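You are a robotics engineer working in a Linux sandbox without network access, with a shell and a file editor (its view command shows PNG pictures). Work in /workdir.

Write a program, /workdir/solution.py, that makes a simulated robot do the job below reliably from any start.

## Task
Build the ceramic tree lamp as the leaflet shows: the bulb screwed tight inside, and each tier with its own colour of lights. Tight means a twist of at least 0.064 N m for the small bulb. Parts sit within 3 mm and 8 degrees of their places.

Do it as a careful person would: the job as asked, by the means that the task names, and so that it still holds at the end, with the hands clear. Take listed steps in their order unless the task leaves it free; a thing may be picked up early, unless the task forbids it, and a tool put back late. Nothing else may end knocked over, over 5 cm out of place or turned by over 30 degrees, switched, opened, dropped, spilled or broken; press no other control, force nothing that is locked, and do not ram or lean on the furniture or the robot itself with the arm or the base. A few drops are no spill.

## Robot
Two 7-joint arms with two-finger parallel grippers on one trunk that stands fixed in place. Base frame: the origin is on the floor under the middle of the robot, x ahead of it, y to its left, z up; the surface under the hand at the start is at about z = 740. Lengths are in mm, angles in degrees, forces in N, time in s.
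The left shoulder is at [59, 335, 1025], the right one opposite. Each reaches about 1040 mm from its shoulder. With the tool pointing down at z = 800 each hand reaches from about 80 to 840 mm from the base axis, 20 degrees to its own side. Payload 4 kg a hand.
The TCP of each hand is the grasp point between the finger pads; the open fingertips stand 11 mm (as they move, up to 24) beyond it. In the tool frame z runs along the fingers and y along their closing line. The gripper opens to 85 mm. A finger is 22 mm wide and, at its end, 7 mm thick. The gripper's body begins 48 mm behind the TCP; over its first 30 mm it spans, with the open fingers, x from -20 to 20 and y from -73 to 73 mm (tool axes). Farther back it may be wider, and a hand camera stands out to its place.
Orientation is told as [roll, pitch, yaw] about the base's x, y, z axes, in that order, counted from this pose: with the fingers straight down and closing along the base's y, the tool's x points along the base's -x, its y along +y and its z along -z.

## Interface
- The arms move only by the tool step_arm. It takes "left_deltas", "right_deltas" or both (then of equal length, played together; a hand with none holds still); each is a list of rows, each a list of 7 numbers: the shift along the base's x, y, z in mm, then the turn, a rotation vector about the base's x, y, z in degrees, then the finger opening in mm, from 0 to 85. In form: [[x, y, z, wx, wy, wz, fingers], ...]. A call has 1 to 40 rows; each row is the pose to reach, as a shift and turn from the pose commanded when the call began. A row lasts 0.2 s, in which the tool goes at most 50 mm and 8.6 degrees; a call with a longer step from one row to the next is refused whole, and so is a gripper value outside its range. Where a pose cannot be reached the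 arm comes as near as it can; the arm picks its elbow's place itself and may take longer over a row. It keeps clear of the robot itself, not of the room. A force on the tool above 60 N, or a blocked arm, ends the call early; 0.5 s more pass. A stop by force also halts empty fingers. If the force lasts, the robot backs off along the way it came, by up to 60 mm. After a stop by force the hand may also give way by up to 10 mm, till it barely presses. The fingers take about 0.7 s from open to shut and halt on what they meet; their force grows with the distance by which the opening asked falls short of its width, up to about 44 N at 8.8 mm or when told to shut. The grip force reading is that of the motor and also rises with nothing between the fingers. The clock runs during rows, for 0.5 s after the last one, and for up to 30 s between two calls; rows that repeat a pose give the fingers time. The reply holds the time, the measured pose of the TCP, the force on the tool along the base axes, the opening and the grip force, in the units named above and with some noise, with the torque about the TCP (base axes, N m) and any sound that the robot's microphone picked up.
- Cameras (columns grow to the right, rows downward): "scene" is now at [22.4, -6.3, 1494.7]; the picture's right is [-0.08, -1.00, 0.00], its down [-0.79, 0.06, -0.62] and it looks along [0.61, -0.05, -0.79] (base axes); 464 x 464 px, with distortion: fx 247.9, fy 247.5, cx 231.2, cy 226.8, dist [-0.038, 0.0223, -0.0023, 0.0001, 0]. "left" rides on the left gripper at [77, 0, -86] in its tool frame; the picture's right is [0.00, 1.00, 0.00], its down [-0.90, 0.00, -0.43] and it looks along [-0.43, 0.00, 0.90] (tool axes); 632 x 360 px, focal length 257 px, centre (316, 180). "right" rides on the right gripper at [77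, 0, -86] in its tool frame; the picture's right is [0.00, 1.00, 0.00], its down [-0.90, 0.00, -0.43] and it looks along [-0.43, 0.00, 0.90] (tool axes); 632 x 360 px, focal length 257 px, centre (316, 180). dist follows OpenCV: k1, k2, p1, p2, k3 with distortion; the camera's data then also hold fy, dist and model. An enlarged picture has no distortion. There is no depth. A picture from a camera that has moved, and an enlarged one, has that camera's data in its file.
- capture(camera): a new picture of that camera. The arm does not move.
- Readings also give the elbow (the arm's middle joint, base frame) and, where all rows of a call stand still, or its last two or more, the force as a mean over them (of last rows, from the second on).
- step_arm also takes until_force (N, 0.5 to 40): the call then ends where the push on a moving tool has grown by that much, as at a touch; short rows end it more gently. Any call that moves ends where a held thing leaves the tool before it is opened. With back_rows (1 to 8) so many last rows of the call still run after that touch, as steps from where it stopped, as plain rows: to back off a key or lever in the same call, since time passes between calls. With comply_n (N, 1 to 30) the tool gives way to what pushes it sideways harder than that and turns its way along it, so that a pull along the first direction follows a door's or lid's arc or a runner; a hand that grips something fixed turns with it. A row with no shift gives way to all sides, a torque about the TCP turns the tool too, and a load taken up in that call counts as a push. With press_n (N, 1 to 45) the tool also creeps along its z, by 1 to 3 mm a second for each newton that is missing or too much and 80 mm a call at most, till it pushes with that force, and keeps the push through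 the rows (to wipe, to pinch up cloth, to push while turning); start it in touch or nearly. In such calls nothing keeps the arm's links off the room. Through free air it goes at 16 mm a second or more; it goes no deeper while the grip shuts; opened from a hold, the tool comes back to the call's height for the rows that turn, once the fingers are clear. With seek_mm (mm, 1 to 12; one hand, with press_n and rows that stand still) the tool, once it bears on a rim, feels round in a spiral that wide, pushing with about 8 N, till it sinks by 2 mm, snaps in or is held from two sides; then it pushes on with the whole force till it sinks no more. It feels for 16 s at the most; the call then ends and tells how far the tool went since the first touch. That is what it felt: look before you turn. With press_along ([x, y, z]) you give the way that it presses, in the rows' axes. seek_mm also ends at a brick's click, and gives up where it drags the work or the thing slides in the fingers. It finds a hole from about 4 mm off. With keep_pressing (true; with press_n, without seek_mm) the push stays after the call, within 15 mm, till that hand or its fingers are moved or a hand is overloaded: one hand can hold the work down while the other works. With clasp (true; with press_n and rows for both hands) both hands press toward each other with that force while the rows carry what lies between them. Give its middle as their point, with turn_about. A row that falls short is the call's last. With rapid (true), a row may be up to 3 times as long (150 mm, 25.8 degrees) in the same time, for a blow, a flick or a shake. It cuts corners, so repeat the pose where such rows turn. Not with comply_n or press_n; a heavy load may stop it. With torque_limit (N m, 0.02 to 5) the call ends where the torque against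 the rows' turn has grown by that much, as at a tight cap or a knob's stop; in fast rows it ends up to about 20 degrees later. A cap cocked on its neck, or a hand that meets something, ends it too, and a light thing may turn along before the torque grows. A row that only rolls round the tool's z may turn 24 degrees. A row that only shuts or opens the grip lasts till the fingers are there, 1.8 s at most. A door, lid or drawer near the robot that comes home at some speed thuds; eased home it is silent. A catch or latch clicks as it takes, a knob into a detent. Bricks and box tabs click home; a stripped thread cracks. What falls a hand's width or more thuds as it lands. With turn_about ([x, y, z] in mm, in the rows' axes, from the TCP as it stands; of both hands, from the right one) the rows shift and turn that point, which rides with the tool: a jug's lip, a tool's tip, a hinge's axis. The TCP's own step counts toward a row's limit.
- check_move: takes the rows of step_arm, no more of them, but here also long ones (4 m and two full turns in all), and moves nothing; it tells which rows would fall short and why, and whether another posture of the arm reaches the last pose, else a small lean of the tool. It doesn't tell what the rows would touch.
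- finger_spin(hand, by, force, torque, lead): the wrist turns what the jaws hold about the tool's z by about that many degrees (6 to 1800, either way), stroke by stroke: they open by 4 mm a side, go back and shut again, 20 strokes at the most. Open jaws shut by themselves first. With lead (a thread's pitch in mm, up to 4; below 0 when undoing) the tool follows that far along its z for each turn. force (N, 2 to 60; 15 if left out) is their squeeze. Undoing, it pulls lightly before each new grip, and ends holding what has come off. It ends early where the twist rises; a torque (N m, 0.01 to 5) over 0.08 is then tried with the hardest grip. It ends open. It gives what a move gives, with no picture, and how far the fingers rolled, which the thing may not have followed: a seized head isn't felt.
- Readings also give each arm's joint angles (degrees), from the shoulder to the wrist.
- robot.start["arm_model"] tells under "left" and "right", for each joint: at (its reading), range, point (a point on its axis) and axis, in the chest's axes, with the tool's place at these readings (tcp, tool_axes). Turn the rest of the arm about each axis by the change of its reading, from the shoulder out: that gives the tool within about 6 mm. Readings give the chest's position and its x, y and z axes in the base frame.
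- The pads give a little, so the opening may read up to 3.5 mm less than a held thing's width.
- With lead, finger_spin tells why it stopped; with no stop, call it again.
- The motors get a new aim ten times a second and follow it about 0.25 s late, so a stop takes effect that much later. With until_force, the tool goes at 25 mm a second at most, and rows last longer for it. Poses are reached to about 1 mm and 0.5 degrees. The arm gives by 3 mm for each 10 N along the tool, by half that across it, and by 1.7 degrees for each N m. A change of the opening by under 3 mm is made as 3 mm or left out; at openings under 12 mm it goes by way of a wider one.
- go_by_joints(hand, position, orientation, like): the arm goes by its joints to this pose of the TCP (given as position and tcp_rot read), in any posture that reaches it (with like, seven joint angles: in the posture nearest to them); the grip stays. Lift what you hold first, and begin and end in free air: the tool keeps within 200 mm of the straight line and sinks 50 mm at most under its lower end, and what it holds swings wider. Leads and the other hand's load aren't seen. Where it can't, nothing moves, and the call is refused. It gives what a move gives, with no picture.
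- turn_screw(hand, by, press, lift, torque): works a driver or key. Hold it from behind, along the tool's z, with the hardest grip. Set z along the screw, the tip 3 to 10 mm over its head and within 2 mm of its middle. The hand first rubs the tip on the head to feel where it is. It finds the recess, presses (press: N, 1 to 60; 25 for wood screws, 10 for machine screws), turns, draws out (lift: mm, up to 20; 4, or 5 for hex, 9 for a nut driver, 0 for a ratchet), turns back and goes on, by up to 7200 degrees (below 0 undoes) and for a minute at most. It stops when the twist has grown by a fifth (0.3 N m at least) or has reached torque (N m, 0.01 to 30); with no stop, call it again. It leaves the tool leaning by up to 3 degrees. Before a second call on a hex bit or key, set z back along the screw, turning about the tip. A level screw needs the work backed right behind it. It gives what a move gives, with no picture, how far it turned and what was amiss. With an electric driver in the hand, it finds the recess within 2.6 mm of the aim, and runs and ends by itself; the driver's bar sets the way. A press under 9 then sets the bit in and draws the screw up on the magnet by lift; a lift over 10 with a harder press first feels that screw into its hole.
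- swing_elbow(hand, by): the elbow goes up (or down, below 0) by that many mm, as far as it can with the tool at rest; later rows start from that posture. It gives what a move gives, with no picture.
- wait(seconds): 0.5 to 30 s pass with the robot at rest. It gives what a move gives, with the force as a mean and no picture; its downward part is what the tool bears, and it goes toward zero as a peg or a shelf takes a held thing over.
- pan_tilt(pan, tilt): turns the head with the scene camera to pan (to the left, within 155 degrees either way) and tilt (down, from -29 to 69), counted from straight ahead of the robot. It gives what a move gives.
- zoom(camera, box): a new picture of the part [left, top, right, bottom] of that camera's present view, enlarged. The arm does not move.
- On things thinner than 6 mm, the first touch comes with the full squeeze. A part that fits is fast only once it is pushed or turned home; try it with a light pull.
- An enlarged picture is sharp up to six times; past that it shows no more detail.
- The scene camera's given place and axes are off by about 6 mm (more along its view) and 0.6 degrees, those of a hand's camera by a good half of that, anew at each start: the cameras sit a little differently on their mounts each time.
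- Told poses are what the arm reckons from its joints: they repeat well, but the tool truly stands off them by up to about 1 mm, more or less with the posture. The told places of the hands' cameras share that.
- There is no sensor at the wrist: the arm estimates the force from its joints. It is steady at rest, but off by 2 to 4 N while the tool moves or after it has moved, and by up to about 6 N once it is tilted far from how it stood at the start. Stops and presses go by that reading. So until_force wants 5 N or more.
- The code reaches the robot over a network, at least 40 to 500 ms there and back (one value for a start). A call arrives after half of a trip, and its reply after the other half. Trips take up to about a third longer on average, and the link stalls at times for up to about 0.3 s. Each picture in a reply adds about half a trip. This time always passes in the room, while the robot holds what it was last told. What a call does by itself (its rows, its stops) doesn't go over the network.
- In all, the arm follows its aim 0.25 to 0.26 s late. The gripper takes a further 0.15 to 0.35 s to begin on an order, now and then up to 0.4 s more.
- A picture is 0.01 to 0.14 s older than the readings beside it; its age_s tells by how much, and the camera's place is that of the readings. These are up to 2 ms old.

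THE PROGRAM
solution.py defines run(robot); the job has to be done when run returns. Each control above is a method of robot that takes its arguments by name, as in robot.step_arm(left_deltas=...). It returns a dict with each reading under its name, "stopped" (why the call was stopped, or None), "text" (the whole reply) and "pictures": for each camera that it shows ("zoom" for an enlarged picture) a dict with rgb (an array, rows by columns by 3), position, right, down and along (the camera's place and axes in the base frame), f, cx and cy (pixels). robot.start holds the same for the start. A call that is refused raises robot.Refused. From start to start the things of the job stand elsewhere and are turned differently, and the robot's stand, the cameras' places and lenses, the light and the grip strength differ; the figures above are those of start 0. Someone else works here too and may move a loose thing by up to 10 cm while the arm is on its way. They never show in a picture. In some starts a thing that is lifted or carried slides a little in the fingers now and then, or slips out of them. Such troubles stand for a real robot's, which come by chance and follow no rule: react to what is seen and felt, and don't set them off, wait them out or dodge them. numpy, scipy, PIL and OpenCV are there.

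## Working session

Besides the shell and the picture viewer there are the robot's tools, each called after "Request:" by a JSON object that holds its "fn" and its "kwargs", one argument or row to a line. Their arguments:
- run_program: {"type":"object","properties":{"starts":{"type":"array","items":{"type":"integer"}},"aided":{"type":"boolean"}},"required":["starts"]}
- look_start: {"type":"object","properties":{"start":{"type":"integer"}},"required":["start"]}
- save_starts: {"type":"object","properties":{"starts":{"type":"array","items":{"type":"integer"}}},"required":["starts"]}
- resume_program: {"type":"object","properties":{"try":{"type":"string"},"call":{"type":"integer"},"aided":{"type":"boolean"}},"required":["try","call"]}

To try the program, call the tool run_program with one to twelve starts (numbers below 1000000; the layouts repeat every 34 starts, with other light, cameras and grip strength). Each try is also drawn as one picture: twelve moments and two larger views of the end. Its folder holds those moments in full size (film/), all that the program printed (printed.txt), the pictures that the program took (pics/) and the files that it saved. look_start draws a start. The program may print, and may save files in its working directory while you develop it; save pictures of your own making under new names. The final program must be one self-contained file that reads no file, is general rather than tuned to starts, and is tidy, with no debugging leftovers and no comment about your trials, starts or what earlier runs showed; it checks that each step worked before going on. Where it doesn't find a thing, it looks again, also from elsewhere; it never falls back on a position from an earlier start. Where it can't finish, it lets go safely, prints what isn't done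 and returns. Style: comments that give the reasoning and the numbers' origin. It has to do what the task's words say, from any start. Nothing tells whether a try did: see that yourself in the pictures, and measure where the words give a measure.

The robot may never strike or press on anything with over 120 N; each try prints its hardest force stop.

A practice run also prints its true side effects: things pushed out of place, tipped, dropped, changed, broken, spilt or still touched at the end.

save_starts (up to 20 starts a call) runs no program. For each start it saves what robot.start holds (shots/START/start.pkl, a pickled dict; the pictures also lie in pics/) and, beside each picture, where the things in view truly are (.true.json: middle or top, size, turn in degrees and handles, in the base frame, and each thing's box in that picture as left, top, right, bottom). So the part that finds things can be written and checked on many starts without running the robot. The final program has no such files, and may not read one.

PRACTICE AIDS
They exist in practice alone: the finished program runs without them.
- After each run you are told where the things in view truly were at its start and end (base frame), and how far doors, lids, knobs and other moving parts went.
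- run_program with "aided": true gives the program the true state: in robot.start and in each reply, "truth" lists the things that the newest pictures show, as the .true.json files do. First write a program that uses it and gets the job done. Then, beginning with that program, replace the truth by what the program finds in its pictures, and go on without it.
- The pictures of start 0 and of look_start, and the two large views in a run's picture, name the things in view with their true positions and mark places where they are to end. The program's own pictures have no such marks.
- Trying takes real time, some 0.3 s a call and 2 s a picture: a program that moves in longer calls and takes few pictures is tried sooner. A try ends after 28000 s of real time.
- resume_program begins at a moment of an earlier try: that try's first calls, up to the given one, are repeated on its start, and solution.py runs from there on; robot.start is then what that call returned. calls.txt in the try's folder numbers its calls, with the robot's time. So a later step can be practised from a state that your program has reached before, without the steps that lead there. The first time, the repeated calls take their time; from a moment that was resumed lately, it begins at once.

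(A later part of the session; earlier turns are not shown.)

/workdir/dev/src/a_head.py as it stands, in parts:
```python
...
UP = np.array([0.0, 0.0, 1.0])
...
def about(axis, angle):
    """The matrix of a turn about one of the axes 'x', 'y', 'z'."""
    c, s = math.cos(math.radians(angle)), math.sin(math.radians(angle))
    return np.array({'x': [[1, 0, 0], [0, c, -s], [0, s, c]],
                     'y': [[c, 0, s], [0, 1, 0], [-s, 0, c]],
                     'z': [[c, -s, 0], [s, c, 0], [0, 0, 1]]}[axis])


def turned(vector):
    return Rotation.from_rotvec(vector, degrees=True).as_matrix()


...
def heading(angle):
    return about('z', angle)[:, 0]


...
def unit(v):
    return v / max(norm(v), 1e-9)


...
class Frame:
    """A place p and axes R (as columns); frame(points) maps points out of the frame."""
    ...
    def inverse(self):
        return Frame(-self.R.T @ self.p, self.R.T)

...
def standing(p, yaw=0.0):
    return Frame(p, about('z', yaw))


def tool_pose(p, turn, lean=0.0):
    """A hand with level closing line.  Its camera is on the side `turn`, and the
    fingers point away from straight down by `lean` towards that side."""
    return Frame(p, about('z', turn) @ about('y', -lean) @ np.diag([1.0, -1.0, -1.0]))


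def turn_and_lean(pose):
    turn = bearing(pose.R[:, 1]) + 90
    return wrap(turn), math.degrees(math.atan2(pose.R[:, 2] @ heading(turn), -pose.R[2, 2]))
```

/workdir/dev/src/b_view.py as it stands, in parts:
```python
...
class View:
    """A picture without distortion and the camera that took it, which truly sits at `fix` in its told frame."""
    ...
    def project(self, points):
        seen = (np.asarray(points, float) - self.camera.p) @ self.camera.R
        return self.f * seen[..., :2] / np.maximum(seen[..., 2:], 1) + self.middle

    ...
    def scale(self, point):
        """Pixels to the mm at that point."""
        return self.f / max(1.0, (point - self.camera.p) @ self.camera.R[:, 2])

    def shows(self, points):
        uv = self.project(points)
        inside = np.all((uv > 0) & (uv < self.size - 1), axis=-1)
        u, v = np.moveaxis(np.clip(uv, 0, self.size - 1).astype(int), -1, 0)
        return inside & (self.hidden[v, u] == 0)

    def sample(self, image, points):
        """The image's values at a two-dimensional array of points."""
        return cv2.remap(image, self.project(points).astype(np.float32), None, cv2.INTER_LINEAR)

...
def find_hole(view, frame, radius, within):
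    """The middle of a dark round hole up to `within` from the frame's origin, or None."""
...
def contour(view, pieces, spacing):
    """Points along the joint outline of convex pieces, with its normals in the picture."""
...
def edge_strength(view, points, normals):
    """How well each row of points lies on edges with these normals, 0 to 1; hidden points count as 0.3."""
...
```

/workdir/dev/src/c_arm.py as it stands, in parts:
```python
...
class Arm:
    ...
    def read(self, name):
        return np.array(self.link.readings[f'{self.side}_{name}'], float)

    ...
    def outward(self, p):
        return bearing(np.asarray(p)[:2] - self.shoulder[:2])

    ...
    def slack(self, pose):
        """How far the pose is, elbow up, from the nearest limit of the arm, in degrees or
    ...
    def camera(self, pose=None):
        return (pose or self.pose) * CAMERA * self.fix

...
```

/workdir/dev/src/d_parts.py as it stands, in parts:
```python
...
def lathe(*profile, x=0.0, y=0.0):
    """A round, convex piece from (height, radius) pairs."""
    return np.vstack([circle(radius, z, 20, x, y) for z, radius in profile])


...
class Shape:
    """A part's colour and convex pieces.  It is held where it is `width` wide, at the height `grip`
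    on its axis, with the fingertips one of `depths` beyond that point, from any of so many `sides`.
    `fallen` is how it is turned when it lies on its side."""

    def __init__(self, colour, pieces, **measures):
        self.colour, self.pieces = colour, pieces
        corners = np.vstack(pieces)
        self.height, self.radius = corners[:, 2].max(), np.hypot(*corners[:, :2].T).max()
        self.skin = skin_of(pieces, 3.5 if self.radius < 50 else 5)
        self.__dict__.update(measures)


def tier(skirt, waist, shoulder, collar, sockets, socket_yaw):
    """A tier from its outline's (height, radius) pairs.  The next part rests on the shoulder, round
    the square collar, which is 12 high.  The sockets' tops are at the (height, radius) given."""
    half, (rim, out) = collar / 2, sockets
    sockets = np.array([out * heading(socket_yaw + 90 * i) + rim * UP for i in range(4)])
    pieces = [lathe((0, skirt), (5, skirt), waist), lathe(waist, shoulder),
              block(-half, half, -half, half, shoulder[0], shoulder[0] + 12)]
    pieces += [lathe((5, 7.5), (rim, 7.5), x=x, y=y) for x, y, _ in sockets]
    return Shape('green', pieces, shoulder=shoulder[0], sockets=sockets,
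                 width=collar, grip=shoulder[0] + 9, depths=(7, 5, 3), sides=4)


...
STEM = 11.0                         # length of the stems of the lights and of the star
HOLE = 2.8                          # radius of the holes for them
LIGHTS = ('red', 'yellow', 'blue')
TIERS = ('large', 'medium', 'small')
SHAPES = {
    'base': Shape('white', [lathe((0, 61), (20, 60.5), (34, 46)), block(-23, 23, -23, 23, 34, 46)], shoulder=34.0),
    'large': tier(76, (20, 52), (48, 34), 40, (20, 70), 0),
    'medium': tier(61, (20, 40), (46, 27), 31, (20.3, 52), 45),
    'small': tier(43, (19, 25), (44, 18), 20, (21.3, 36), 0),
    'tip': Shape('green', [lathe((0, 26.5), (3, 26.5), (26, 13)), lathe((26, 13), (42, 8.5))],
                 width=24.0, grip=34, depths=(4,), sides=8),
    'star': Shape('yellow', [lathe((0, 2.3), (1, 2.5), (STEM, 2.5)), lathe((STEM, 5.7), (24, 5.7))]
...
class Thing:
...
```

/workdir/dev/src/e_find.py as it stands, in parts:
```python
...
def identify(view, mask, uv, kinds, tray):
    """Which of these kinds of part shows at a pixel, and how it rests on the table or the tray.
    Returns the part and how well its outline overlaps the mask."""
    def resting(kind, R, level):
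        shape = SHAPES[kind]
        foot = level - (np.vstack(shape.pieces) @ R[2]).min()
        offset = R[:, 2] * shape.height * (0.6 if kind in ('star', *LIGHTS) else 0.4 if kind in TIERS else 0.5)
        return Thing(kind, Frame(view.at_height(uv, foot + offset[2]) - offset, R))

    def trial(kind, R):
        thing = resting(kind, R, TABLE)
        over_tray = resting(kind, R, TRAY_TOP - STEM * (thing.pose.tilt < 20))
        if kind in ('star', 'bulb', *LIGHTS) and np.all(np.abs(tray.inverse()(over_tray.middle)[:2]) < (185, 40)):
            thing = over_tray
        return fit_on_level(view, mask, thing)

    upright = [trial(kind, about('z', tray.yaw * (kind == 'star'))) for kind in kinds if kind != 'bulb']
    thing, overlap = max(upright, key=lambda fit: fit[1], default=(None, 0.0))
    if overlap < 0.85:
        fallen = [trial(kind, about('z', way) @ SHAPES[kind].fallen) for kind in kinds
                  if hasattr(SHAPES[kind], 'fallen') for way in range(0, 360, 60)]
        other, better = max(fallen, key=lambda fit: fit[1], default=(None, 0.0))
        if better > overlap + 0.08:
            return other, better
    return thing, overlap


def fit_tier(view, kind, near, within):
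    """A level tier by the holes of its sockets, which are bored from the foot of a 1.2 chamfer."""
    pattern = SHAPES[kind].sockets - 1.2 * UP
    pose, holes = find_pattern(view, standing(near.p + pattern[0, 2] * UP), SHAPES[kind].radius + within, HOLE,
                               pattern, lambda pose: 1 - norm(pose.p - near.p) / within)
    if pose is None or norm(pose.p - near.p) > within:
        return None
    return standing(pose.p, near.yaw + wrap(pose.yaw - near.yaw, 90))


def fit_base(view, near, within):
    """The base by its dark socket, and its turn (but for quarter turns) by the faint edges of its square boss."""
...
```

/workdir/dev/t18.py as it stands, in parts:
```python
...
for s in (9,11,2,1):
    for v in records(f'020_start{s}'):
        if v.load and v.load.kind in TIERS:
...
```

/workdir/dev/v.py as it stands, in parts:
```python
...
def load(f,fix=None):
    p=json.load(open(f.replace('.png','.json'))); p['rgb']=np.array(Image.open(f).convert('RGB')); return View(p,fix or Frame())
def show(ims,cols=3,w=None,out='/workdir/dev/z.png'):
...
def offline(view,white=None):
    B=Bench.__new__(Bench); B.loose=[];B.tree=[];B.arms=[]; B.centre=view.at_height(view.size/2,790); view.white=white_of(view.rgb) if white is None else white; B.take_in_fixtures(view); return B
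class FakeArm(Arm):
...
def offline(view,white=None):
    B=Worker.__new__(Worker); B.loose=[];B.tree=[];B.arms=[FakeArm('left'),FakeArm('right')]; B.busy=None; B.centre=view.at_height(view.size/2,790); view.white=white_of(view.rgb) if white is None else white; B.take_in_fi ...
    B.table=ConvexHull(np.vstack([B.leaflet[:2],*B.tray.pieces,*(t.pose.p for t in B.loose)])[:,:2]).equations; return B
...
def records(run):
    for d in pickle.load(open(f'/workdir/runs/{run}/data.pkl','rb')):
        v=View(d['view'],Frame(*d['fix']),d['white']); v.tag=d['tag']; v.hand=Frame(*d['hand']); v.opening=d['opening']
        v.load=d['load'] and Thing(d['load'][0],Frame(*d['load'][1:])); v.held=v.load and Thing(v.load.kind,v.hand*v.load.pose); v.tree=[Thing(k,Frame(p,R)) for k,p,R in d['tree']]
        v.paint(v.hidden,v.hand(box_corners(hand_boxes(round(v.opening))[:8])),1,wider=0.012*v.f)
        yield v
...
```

```bash
cd /workdir; grep -h "rolled" runs/016_start3/log.txt runs/017_start3/log.txt runs/015_start*/log.txt | cut -c1-420 | head -12; cd dev; cat > t20.py <<'E'
from v import *
A=[FakeArm('left'),FakeArm('right')]
for s in range(34):
    T={}
    for f in glob.glob(f'/workdir/shots/{s}/pics/*.true.json'):
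        for t in json.load(open(f))['things']: T[t['name']]=t
    if 'lamp base' not in T: print(s,'?'); continue
    c=np.array(T['lamp base']['centre'])
    o=[]
    for z in (828,985):
        o.append([round(max(a.slack(tool_pose((*c[:2],z),a.outward(c)+t)) for t in (0,)),0) for a in A])
    print(s,c[:2],o,end=' | ')
E
python3 t20.py
```

```text
0 time: 191.4 | left_position: [289.7, 527.7, 1079.8] | left_tcp_rot: [0.0, 0.1, -140.3] | left_ft_force: [1.3, -0.9, -0.3] | left_mean force: [1.19, -0.89, -0.26] | left_wrist_torque: [0.13, 0.08, 0.03] | left_grip_width: 31.6 | left_grasp_force: 0.0 | right_position: [715.6, -132.5, 827.8] | right_tcp_rot: [-0.1, -0.4, -163.3] | right_ft_force: [-0.6, -0.4, 0.5] | right_mean force: [-0.58, -0.46, 0.5] | right_wrist
1 time: 224.1 | left_position: [289.7, 527.7, 1079.8] | left_tcp_rot: [0.0, 0.1, -140.3] | left_ft_force: [1.1, -0.4, 0.4] | left_mean force: [1.07, -0.44, 0.49] | left_wrist_torque: [-0.03, 0.11, 0.02] | left_grip_width: 31.6 | left_grasp_force: 0.1 | right_position: [714.6, -131.7, 824.9] | right_tcp_rot: [0.4, -0.6, -163.8] | right_ft_force: [0.3, -0.5, 1.3] | right_mean force: [0.36, -0.52, 1.29] | right_wrist_to
2 time: 249.9 | left_position: [289.7, 527.7, 1079.8] | left_tcp_rot: [0.0, 0.1, -140.3] | left_ft_force: [0.7, -0.4, 0.6] | left_mean force: [0.84, -0.47, 0.59] | left_wrist_torque: [-0.04, 0.05, 0.03] | left_grip_width: 31.6 | left_grasp_force: 0.0 | right_position: [714.0, -131.0, 823.7] | right_tcp_rot: [0.4, -0.5, -164.4] | right_ft_force: [-0.9, -1.0, 0.9] | right_mean force: [-0.93, -0.97, 0.94] | right_wrist_
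0 [ 698. -122.] [[-66.0, 33.0], [-102.0, 3.0]] | 1 [ 721. -227.] [[-148.0, 34.0], [-181.0, 5.0]] | 2 [ 689. -187.] [[-98.0, 38.0], [-133.0, 15.0]] | 3 [ 715. -133.] [[-86.0, 30.0], [-122.0, -9.0]] | 4 [ 605. -176.] [[-28.0, 44.0], [-67.0, 28.0]] | 5 [ 619. -244.] [[-85.0, 44.0], [-121.0, 28.0]] | 6 [654. -81.] [[-7.0, 38.0], [-46.0, 15.0]] | 7 [ 689. -258.] [[-144.0, 41.0], [-178.0, 18.0]] | 8 [ 581. -146.] [[9.0, 42.0], [-31.0, 30.0]] | 9 [ 605. -112.] [[13.0, 47.0], [-27.0, 25.0]] | 10 [577. -80.] [[35.0, 45.0], [10.0, 27.0]] | 11 [468. 267.] [[26.0, -8.0], [42.0, -48.0]] | 12 [658. -97.] [[-19.0, 39.0], [-58.0, 15.0]] | 13 [ 654. -223.] [[-95.0, 45.0], [-131.0, 23.0]] | 14 [667. -80.] [[-17.0, 36.0], [-56.0, 11.0]] | 15 [707. -76.] [[-48.0, 21.0], [-85.0, -20.0]] | 16 [ 658. -231.] [[-104.0, 45.0], [-139.0, 23.0]] | 17 [647. -63.] [[9.0, 38.0], [-31.0, 15.0]] | 18 [ 623. -217.] [[-69.0, 45.0], [-106.0, 27.0]] | 19 [ 671. -239.] [[-119.0, 43.0], [-153.0, 21.0]] | 20 [ 683. -131.] [[-59.0, 37.0], [-96.0, 12.0]] | 21 [ 655. -213.] [[-89.0, 45.0], [-125.0, 23.0]] | 22 [470. 255.] [[27.0, 0.0], [41.0, -40.0]] | 23 [ 614. -175.] [[-34.0, 45.0], [-72.0, 27.0]] | 24 [ 654. -152.] [[-49.0, 43.0], [-87.0, 20.0]] | 25 [ 619. -117.] [[-0.0, 46.0], [-40.0, 24.0]] | 26 [683. -52.] [[-15.0, 30.0], [-54.0, -8.0]] | 27 [520. 255.] [[32.0, -29.0], [38.0, -68.0]] | 28 [668. -83.] [[-19.0, 36.0], [-58.0, 12.0]] | 29 [ 554. -166.] [[15.0, 38.0], [-26.0, 33.0]] | 30 [ 604. -210.] [[-51.0, 43.0], [-88.0, 29.0]] | 31 [ 654. -223.] [[-95.0, 45.0], [-131.0, 23.0]] | 32 [ 683. -189.] [[-95.0, 40.0], [-130.0, 16.0]] | 33 [669. -80.] [[-18.0, 36.0], [-57.0, 11.0]] | 
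```

```bash
cd /workdir/dev; cat > t21.py <<'E'
from v import *
ims=[]
def strip(v,base):
    out=[]
    for k in range(4):
        a,t=np.meshgrid(np.linspace(-22,22,110),np.linspace(24,-6,75))
        f=standing(base.p,base.yaw+90*k)
        pts=f(np.stack([62*np.cos(np.radians(a)),62*np.sin(np.radians(a)),t],-1))
        im=v.sample(v.rgb,pts); d=unit(v.camera.p-f((62,0,10)))@f.R[:,0]
        cv2.putText(im,f'{d:.2f}',(2,12),0,.4,(255,0,255)); out.append(im)
    return np.hstack(out)
for s in (9,11,2,1):
    for v in records(f'020_start{s}'):
        if v.tag=='base':
            b=fit_base(v,v.tree[0].pose,25); ims.append(strip(v,b))
for s in (0,2,3,9,11,33,49,56):
    v=View(pickle.load(open(f'/workdir/runs/012_start{s}/over.pkl','rb'))); B=offline(v); b=[t for t in B.loose if t.kind=='base'][0]
    ims.append(strip(v,b.pose))
show(ims,2,660)
E
python3 t21.py
```

```text
(no output)
```

View /workdir/dev/z.png

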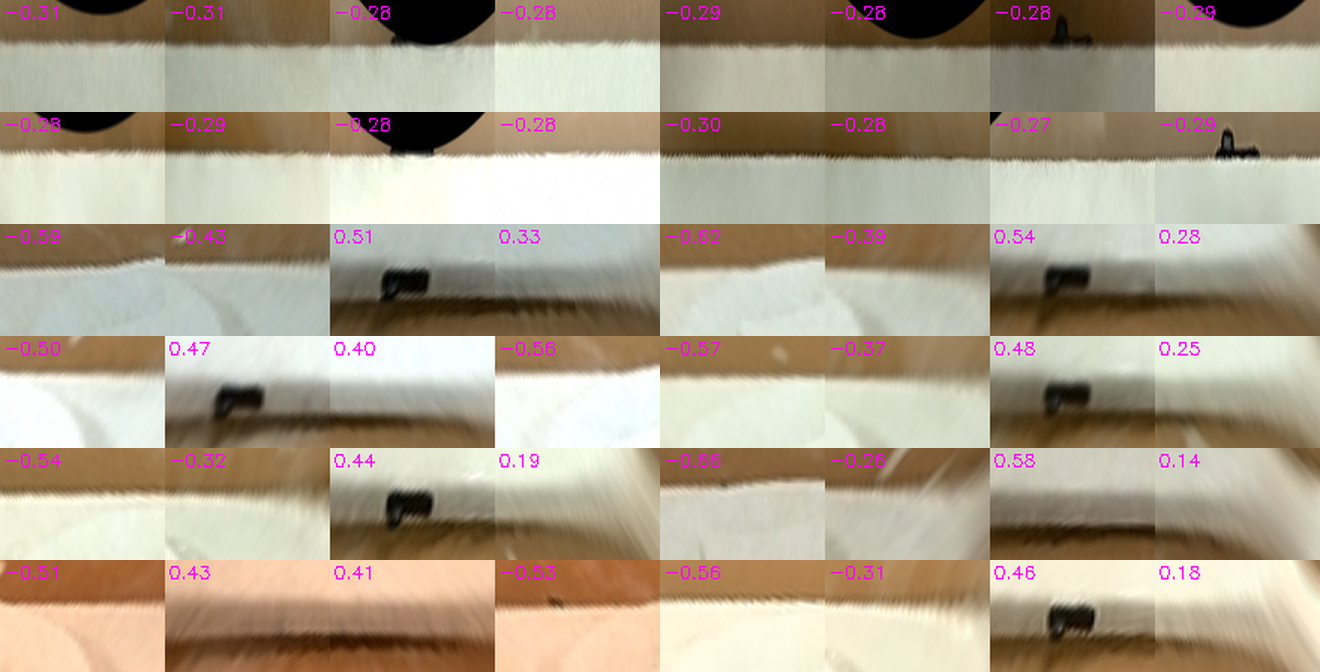

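```bash
cd /workdir/dev; df -h /workdir | tail -1; du -sh /workdir/runs; ls /workdir/runs/020_start9/pics | head -5; head -5 /workdir/runs/020_start9/calls.txt | cut -c1-200
python3 - <<'E'
import re
def sub(f,a,b):
    s=open(f).read(); assert s.count(a)==1,(f,a,s.count(a)); open(f,'w').write(s.replace(a,b))
# parts: holes
sub('src/d_parts.py',"""    return Shape('green', pieces, shoulder=shoulder[0], sockets=sockets,
                 width=collar""","""    return Shape('green', pieces, shoulder=shoulder[0], sockets=sockets, holes=sockets - CHAMFER * UP, bore=HOLE,
                 width=collar""")
sub('src/d_parts.py',"""HOLE = 2.8                          # radius of the holes for them
""","""HOLE = 2.8                          # radius of the holes for them
CHAMFER = 1.2                       # in a tier, such a hole's dark part begins this far below the rim
""")
sub('src/d_parts.py',"""lathe((26, 13), (42, 8.5))],
                 width=24.0,""","""lathe((26, 13), (42, 8.5))],
                 holes=np.array([42 * UP]), bore=4.0, width=24.0,""")
sub('src/d_parts.py',"""    `fallen` is how it is turned when it lies on its side.\"\"\"

""","""    `fallen` is how it is turned when it lies on its side; `holes` of the radius `bore` show from above.\"\"\"

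    fallen = holes = None

""")
sub('src/e_find.py',"if hasattr(SHAPES[kind], 'fallen') for way","if SHAPES[kind].fallen is not None for way")
sub('src/e_find.py','''    """A level tier by the holes of its sockets, which are bored from the foot of a 1.2 chamfer."""
    pattern = SHAPES[kind].sockets - 1.2 * UP
''','''    """A level tier by the holes of its sockets."""
    pattern = SHAPES[kind].holes
''')
s=open('src/e_find.py').read()
s+='''

def shows_switch(view, side):
    """Whether the base has its black switch on this frame's x axis; None if that wall faces away."""
    def wall(angles):
        return side(np.array([[62 * heading(angle) + z * UP for angle in angles] for z in (8, 9, 10, 11)]))

    switch, beside = wall(range(-4, 4)), wall((-17, -15, -13, 11, 13, 15))
    if unit(view.camera.p - switch[0, 4]) @ side.R[:, 0] < 0.1 or not view.shows(beside).all():
        return None
    return bool(np.median(view.sample(view.pale, switch)) < 0.45 * np.median(view.sample(view.pale, beside)))


def nudged(thing, axes, x):
    """The part's pose, shifted along the axes by x[:3] and turned about them, at its grip, by x[3:]."""
    pivot, R = thing.pose(thing.shape.grip * UP), turned(axes @ x[3:])
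    return Frame(pivot + axes @ x[:3] + R @ (thing.pose.p - pivot), R @ thing.pose.R)


def fit_by_holes(view, thing, axes, spread):
    """Nudges a tier or the tip, by about `spread`, onto its holes, which a picture gives to
    about 0.25.  Returns the pose and how many holes were seen."""
    found = [(hole, find_hole(view, standing(thing.pose(hole)), thing.shape.bore, 8)) for hole in thing.shape.holes]
    found = [(hole, view.project(seen)) for hole, seen in found if seen is not None]

    def misses(x):
        pose = nudged(thing, axes, x)
        off = [(view.project(pose(hole)) - uv) / view.scale(pose(hole)) for hole, uv in found]
        return np.r_[np.ravel(off) / 0.25, x / spread]

    return nudged(thing, axes, least_squares(misses, np.zeros(6), loss='soft_l1').x), len(found)


def fit_by_edges(view, thing, axes, ranges):
    """Nudges a small part within the six ranges till its outline lies on the picture's edges: these parts
    mirror what is round them, so their colour is no exact guide.  Returns the pose and the fit, 0 to 1."""
    x = np.zeros(6)
    coarse = [np.arange(low, high + 0.01, step) for (low, high), step in zip(ranges, (0.3, 0.3, 0.3, 2, 2, 2))]
    fine = [np.linspace(-0.75, 0.75, 7) * (steps[1] - steps[0]) if len(steps) > 1 else [0] for steps in coarse]
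    for steps in (coarse, fine):
        pose = nudged(thing, axes, x)
        points, normals = contour(view, Thing(thing.kind, pose).pieces, 0.7)
        seen = view.shows(points)
        if seen.sum() < 20:
            return thing.pose, 0.0
        points, normals = pose.inverse()(points[seen]), normals[seen]
        shifts, turns = (x[i:i + 3] + np.array(list(itertools.product(*steps[i:i + 3]))) for i in (0, 3))
        fits = np.array([edge_strength(view, nudged(thing, axes, np.r_[0, 0, 0, turn])(points)
                                       + (shifts @ axes.T)[:, None], normals) for turn in turns])
        # Parts seldom turn in the fingers, so a turn has to fit plainly better.
        i, j = np.unravel_index((fits - 0.012 * np.abs(turns).sum(1, keepdims=True)).argmax(), fits.shape)
        x = np.r_[shifts[j], turns[i]]
    return nudged(thing, axes, x), float(fits[i, j])
'''
open('src/e_find.py','w').write(s)
E
cat > t22.py <<'E'
from v import *
import time
Z=(0,0)
for s in (9,11,2,1):
    o=[]
    for v in records(f'020_start{s}'):
        if v.load and v.load.kind in LIGHTS and v.tag!='lifted':
            t0=time.time(); axes=about('z',turn_and_lean(v.hand)[0])
            if v.tag=='gripped': held=v.held; R=((-2.4,2.4),(-2.1,2.1),Z,Z,(-6,6),Z)
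            else: held=Thing(v.load.kind,v.hand*load); R=(Z,(-1.2,1.2),(-12,1.5),Z,(-12,12),Z)
            p,sc=fit_by_edges(v,held,axes,R); load=v.hand.inverse()*p
            o.append(f'{axes.T@(p.p-held.pose.p)} {p.tilt:.1f} {sc:.2f} |')
            if v.tag=='hover': print(s,v.load.kind[:3],f'{turn_and_lean(v.hand)[1]:3.0f}',*o,round(time.time()-t0,2)); o=[]
        if v.load and v.load.kind in TIERS:
            axes=about('z',turn_and_lean(v.hand)[0])
            if v.tag=='gripped': held=v.held; S=(1.5,2,.1,.3,.5,2)
            else: held=Thing(v.load.kind,v.hand*load); S=(.3,.3,1.5,.3,2,.5)
            p,n=fit_by_holes(v,held,axes,np.array(S)); load=v.hand.inverse()*p
            print(s,v.load.kind,v.tag,axes.T@(p.p-held.pose.p),axes.T@Rotation.from_matrix(p.R@held.pose.R.T).as_rotvec(degrees=True),n)
        if v.tag=='tier':
            t=v.tree[-1]; p,n=fit_by_holes(v,t,np.eye(3),np.array([5,5,5,3,3,5.])); print('   seat',p.p,round(p.tilt,1),n)
E
python3 t22.py
```

```text
/dev/vda        252G  2.4G   79G   3% /
734M	/workdir/runs
000_left.json
000_left.png
000_right.json
000_right.png
000_scene.json
1 4.2 s step_arm
2 6.0 s step_arm
3 9.7 s step_arm
4 14.0 s step_arm
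5 15.8 s step_arm
9 large gripped [ 0.08 -0.83  0.02] [-0.01  0.2  -0.24] 4
9 large hover [ 0.27 -0.11  0.07] [-0.01 -0.06  0.04] 4
   seat [ 605.08 -112.9   774.46] 0.1 4
9 red  -0 [-0.3  -0.15  0.  ] 0.0 0.67 | [0.   0.3  0.45] 0.1 0.74 | 0.05
9 red   0 [-0.06 -0.6   0.  ] 0.5 0.64 | [0. 0. 0.] 0.5 0.82 | 0.05
9 red  -8 [ 0.26 -0.9   0.  ] 1.0 0.67 | [-0.33 -0.6  -0.08] 0.0 0.78 | 0.06
9 red  16 [-0.75 -1.13  0.  ] 0.0 0.65 | [ 0.17 -0.   -0.82] 0.5 0.79 | 0.04
9 medium gripped [ 0.03 -1.72  0.  ] [-0.02 -0.01 -0.12] 2
9 medium hover [0.66 0.07 0.12] [ 0.03 -0.67  0.04] 1
   seat [ 605.24 -113.19  822.83] 1.2 4
9 yel   0 [0.02 0.15 0.  ] 0.5 0.70 | [-0.   -0.52  0.  ] 0.7 0.78 | 0.05
9 yel   0 [-0.71 -2.03  0.  ] 1.0 0.53 | [ 0.    0.3  -0.23] 0.9 0.71 | 0.05
9 yel  -0 [-0.36 -0.15  0.  ] 0.5 0.71 | [0.   0.07 0.15] 0.4 0.80 | 0.05
9 small gripped [-0.18 -0.58 -0.01] [-0.02 -0.03 -0.02] 3
9 small hover [ 0.29  0.31 -0.32] [ 0.21 -0.29 -0.19] 3
   seat [ 605.82 -113.38  867.29] 0.1 4
9 blu  -0 [ 0.62 -0.9   0.  ] 0.5 0.78 | [ 0.17  0.37 -0.45] 0.8 0.69 | 0.05
9 blu  -0 [-0.08 -1.13  0.  ] 0.0 0.74 | [ 0.17  0.   -0.15] 0.4 0.69 | 0.05
9 blu  -8 [-0.07 -0.68  0.  ] 0.0 0.82 | [-0.    0.22  0.9 ] 0.2 0.70 | 0.06
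9 blu  24 [-0.79 -0.3   0.  ] 1.0 0.59 | [-0.66 -0.15 -0.15] 1.0 0.64 | 0.04
11 large gripped [-0.58  0.43 -0.03] [0.04 0.08 0.09] 4
11 large hover [ 0.25  0.04 -0.23] [-0.03  0.07 -0.06] 4
   seat [467.32 267.73 773.71] 0.3 4
11 red  -0 [-0.32 -0.9   0.  ] 0.5 0.65 | [ 0.    0.3  -0.23] 0.7 0.81 | 0.05
11 red   0 [ 0.06 -0.    0.  ] 0.5 0.66 | [-0.    0.08  0.08] 0.4 0.78 | 0.04
11 red   0 [ 0.37 -0.    0.  ] 0.0 0.66 | [-0.33  0.75  0.38] 0.8 0.84 | 0.04
11 medium gripped [ 0.07  0.77 -0.01] [0.01 0.15 0.11] 2
11 medium hover [0.16 0.07 0.59] [ 0.04 -0.19  0.24] 2
   seat [467.51 268.62 821.52] 0.2 4
11 yel   0 [-0.47  0.23  0.  ] 0.5 0.65 | [ 0.    0.07 -0.3 ] 0.5 0.83 | 0.04
11 yel  -8 [-0.54  0.52  0.  ] 0.5 0.70 | [ 0.17 -0.23 -0.3 ] 0.2 0.80 | 0.04
11 yel  -8 [-0.22 -0.    0.  ] 0.0 0.62 | [-0.    0.52  0.23] 0.3 0.80 | 0.04
11 yel  -0 [-0.02  0.15  0.  ] 0.5 0.66 | [ 0.17 -0.15 -0.38] 0.2 0.82 | 0.04
11 small gripped [ 0.46 -0.76 -0.02] [-0.   -0.13  0.2 ] 3
11 small hover [-0.57 -0.44 -1.2 ] [-0.1   0.57 -0.01] 3
   seat [466.08 268.92 866.17] 0.3 4
11 blu  -0 [ 0.22 -0.6   0.  ] 0.0 0.73 | [0.   0.15 0.  ] 0.3 0.80 | 0.04
11 blu  -0 [1.12 0.22 0.  ] 0.0 0.77 | [ 0.   0.  -0.3] 0.1 0.73 | 0.04
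11 blu  -0 [0.13 0.3  0.  ] 0.5 0.76 | [-0.    0.38  0.38] 0.5 0.81 | 0.04
11 blu  -8 [0.73 0.   0.  ] 0.5 0.71 | [ 0.17 -0.45 -0.38] 0.1 0.74 | 0.05
2 large gripped [-0.12 -0.79  0.05] [-0.05  0.14 -0.15] 4
2 large hover [-1.95  0.1  -6.23] [ 0.09  1.94 -0.11] 4
   seat [ 690.68 -187.1   774.99] 0.7 4
2 red  -0 [-0.07 -0.23  0.  ] 0.0 0.67 | [ 0.   -0.37  0.52] 0.1 0.83 | 0.04
2 red  -8 [-0.08 -0.9   0.  ] 0.0 0.72 | [-0.    0.15  0.3 ] 0.1 0.83 | 0.05
2 red   8 [-0.53 -0.45  0.  ] 0.0 0.79 | [0. 0. 0.] 0.3 0.82 | 0.04
2 red  32 [-0.   -1.72  0.  ] 0.0 0.39 | [-0.    0.45  1.73] 0.2 0.65 | 0.03
2 medium gripped [-0.11 -0.29  0.01] [-0.   -0.13 -0.06] 2
2 medium hover [-0.02  0.21  0.65] [ 0.07 -0.   -0.16] 2
   seat [ 688.93 -188.52  822.77] 0.1 4
2 yel  -0 [ 0.17 -0.3   0.  ] 0.5 0.69 | [-0.    0.23 -0.07] 0.4 0.84 | 0.04
2 yel  -0 [-0.36  0.    0.  ] 0.5 0.66 | [ 0.    0.   -0.38] 0.4 0.75 | 0.04
2 yel  -0 [-0.06  0.75  0.  ] 0.5 0.67 | [ 0.   -0.3  -0.15] 0.4 0.83 | 0.04
2 yel   8 [-0.13  0.23  0.  ] 0.5 0.62 | [-0.17 -0.3   0.6 ] 0.4 0.79 | 0.03
2 small gripped [ 0.36  0.34 -0.02] [ 0.   -0.08  0.01] 3
2 small hover [-0.61  0.35 -0.28] [0.11 0.56 0.04] 3
   seat [ 689.22 -187.75  867.52] 0.1 4
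2 blu  -1 [0. 0. 0.] 0.0 0.78 | [-0.    0.3   0.98] 0.4 0.72 | 0.04
2 blu  -0 [ 0.17 -0.52  0.  ] 0.5 0.77 | [0.   0.3  0.15] 0.5 0.85 | 0.04
2 blu  -0 [-0.15 -0.82  0.  ] 0.0 0.78 | [ 0.17  0.3  -0.22] 0.4 0.85 | 0.04
2 blu   0 [0.39 0.97 0.  ] 0.4 0.72 | [-0.17 -0.3   0.45] 0.1 0.61 | 0.04
1 large gripped [-0.2   0.39 -0.05] [-0.02 -0.13 -0.17] 4
1 large hover [-0.14 -0.16 -0.29] [-0.11  0.13  0.08] 4
   seat [ 721.38 -226.25  773.99] 0.1 4
1 red   0 [0.39 0.07 0.  ] 0.5 0.74 | [-0.17  0.22  0.07] 0.1 0.78 | 0.04
1 red   0 [-0.3   0.15  0.  ] 0.0 0.43 | [0.   0.   0.23] 0.4 0.85 | 0.04
1 red   8 [-0.15 -0.08  0.  ] 0.0 0.67 | [0.   0.   0.45] 0.3 0.76 | 0.04
1 red   8 [0.37 0.15 0.  ] 0.0 0.61 | [-0.17 -0.45 -3.52] 0.6 0.76 | 0.03
1 medium gripped [-0.66 -1.37 -0.01] [-0.01  0.23 -0.17] 2
1 medium hover [-0.52 -0.03 -0.4 ] [-0.01  0.54  0.05] 2
   seat [ 719.76 -227.15  821.57] 0.2 4
1 yel   0 [-0.32 -0.97  0.  ] 0.5 0.65 | [ 0.17 -0.08  0.22] 0.4 0.76 | 0.04
1 yel   1 [-0.37 -1.05  0.  ] 0.0 0.58 | [ 0.   -0.37  0.38] 0.4 0.74 | 0.04
1 yel   8 [-0.54 -1.65  0.  ] 0.5 0.56 | [0.   0.07 0.38] 0.5 0.73 | 0.04
1 yel   9 [-0.07  1.5   0.  ] 0.0 0.57 | [-0.17  0.07  0.83] 0.4 0.67 | 0.04
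1 small gripped [-0.04  0.34 -0.02] [-0.01 -0.12 -0.02] 3
1 small hover [-0.47  0.03 -1.17] [-0.03  0.54  0.07] 3
   seat [ 719.8  -226.78  866.58] 0.1 4
1 blu   0 [-0.08 -0.3   0.  ] 0.0 0.73 | [ 0.5  -0.22 -2.69] 1.7 0.69 | 0.04
1 blu  -8 [-0.15  0.9   0.  ] 0.1 0.83 | [ 0.  -0.6  0.6] 0.0 0.76 | 0.05
```

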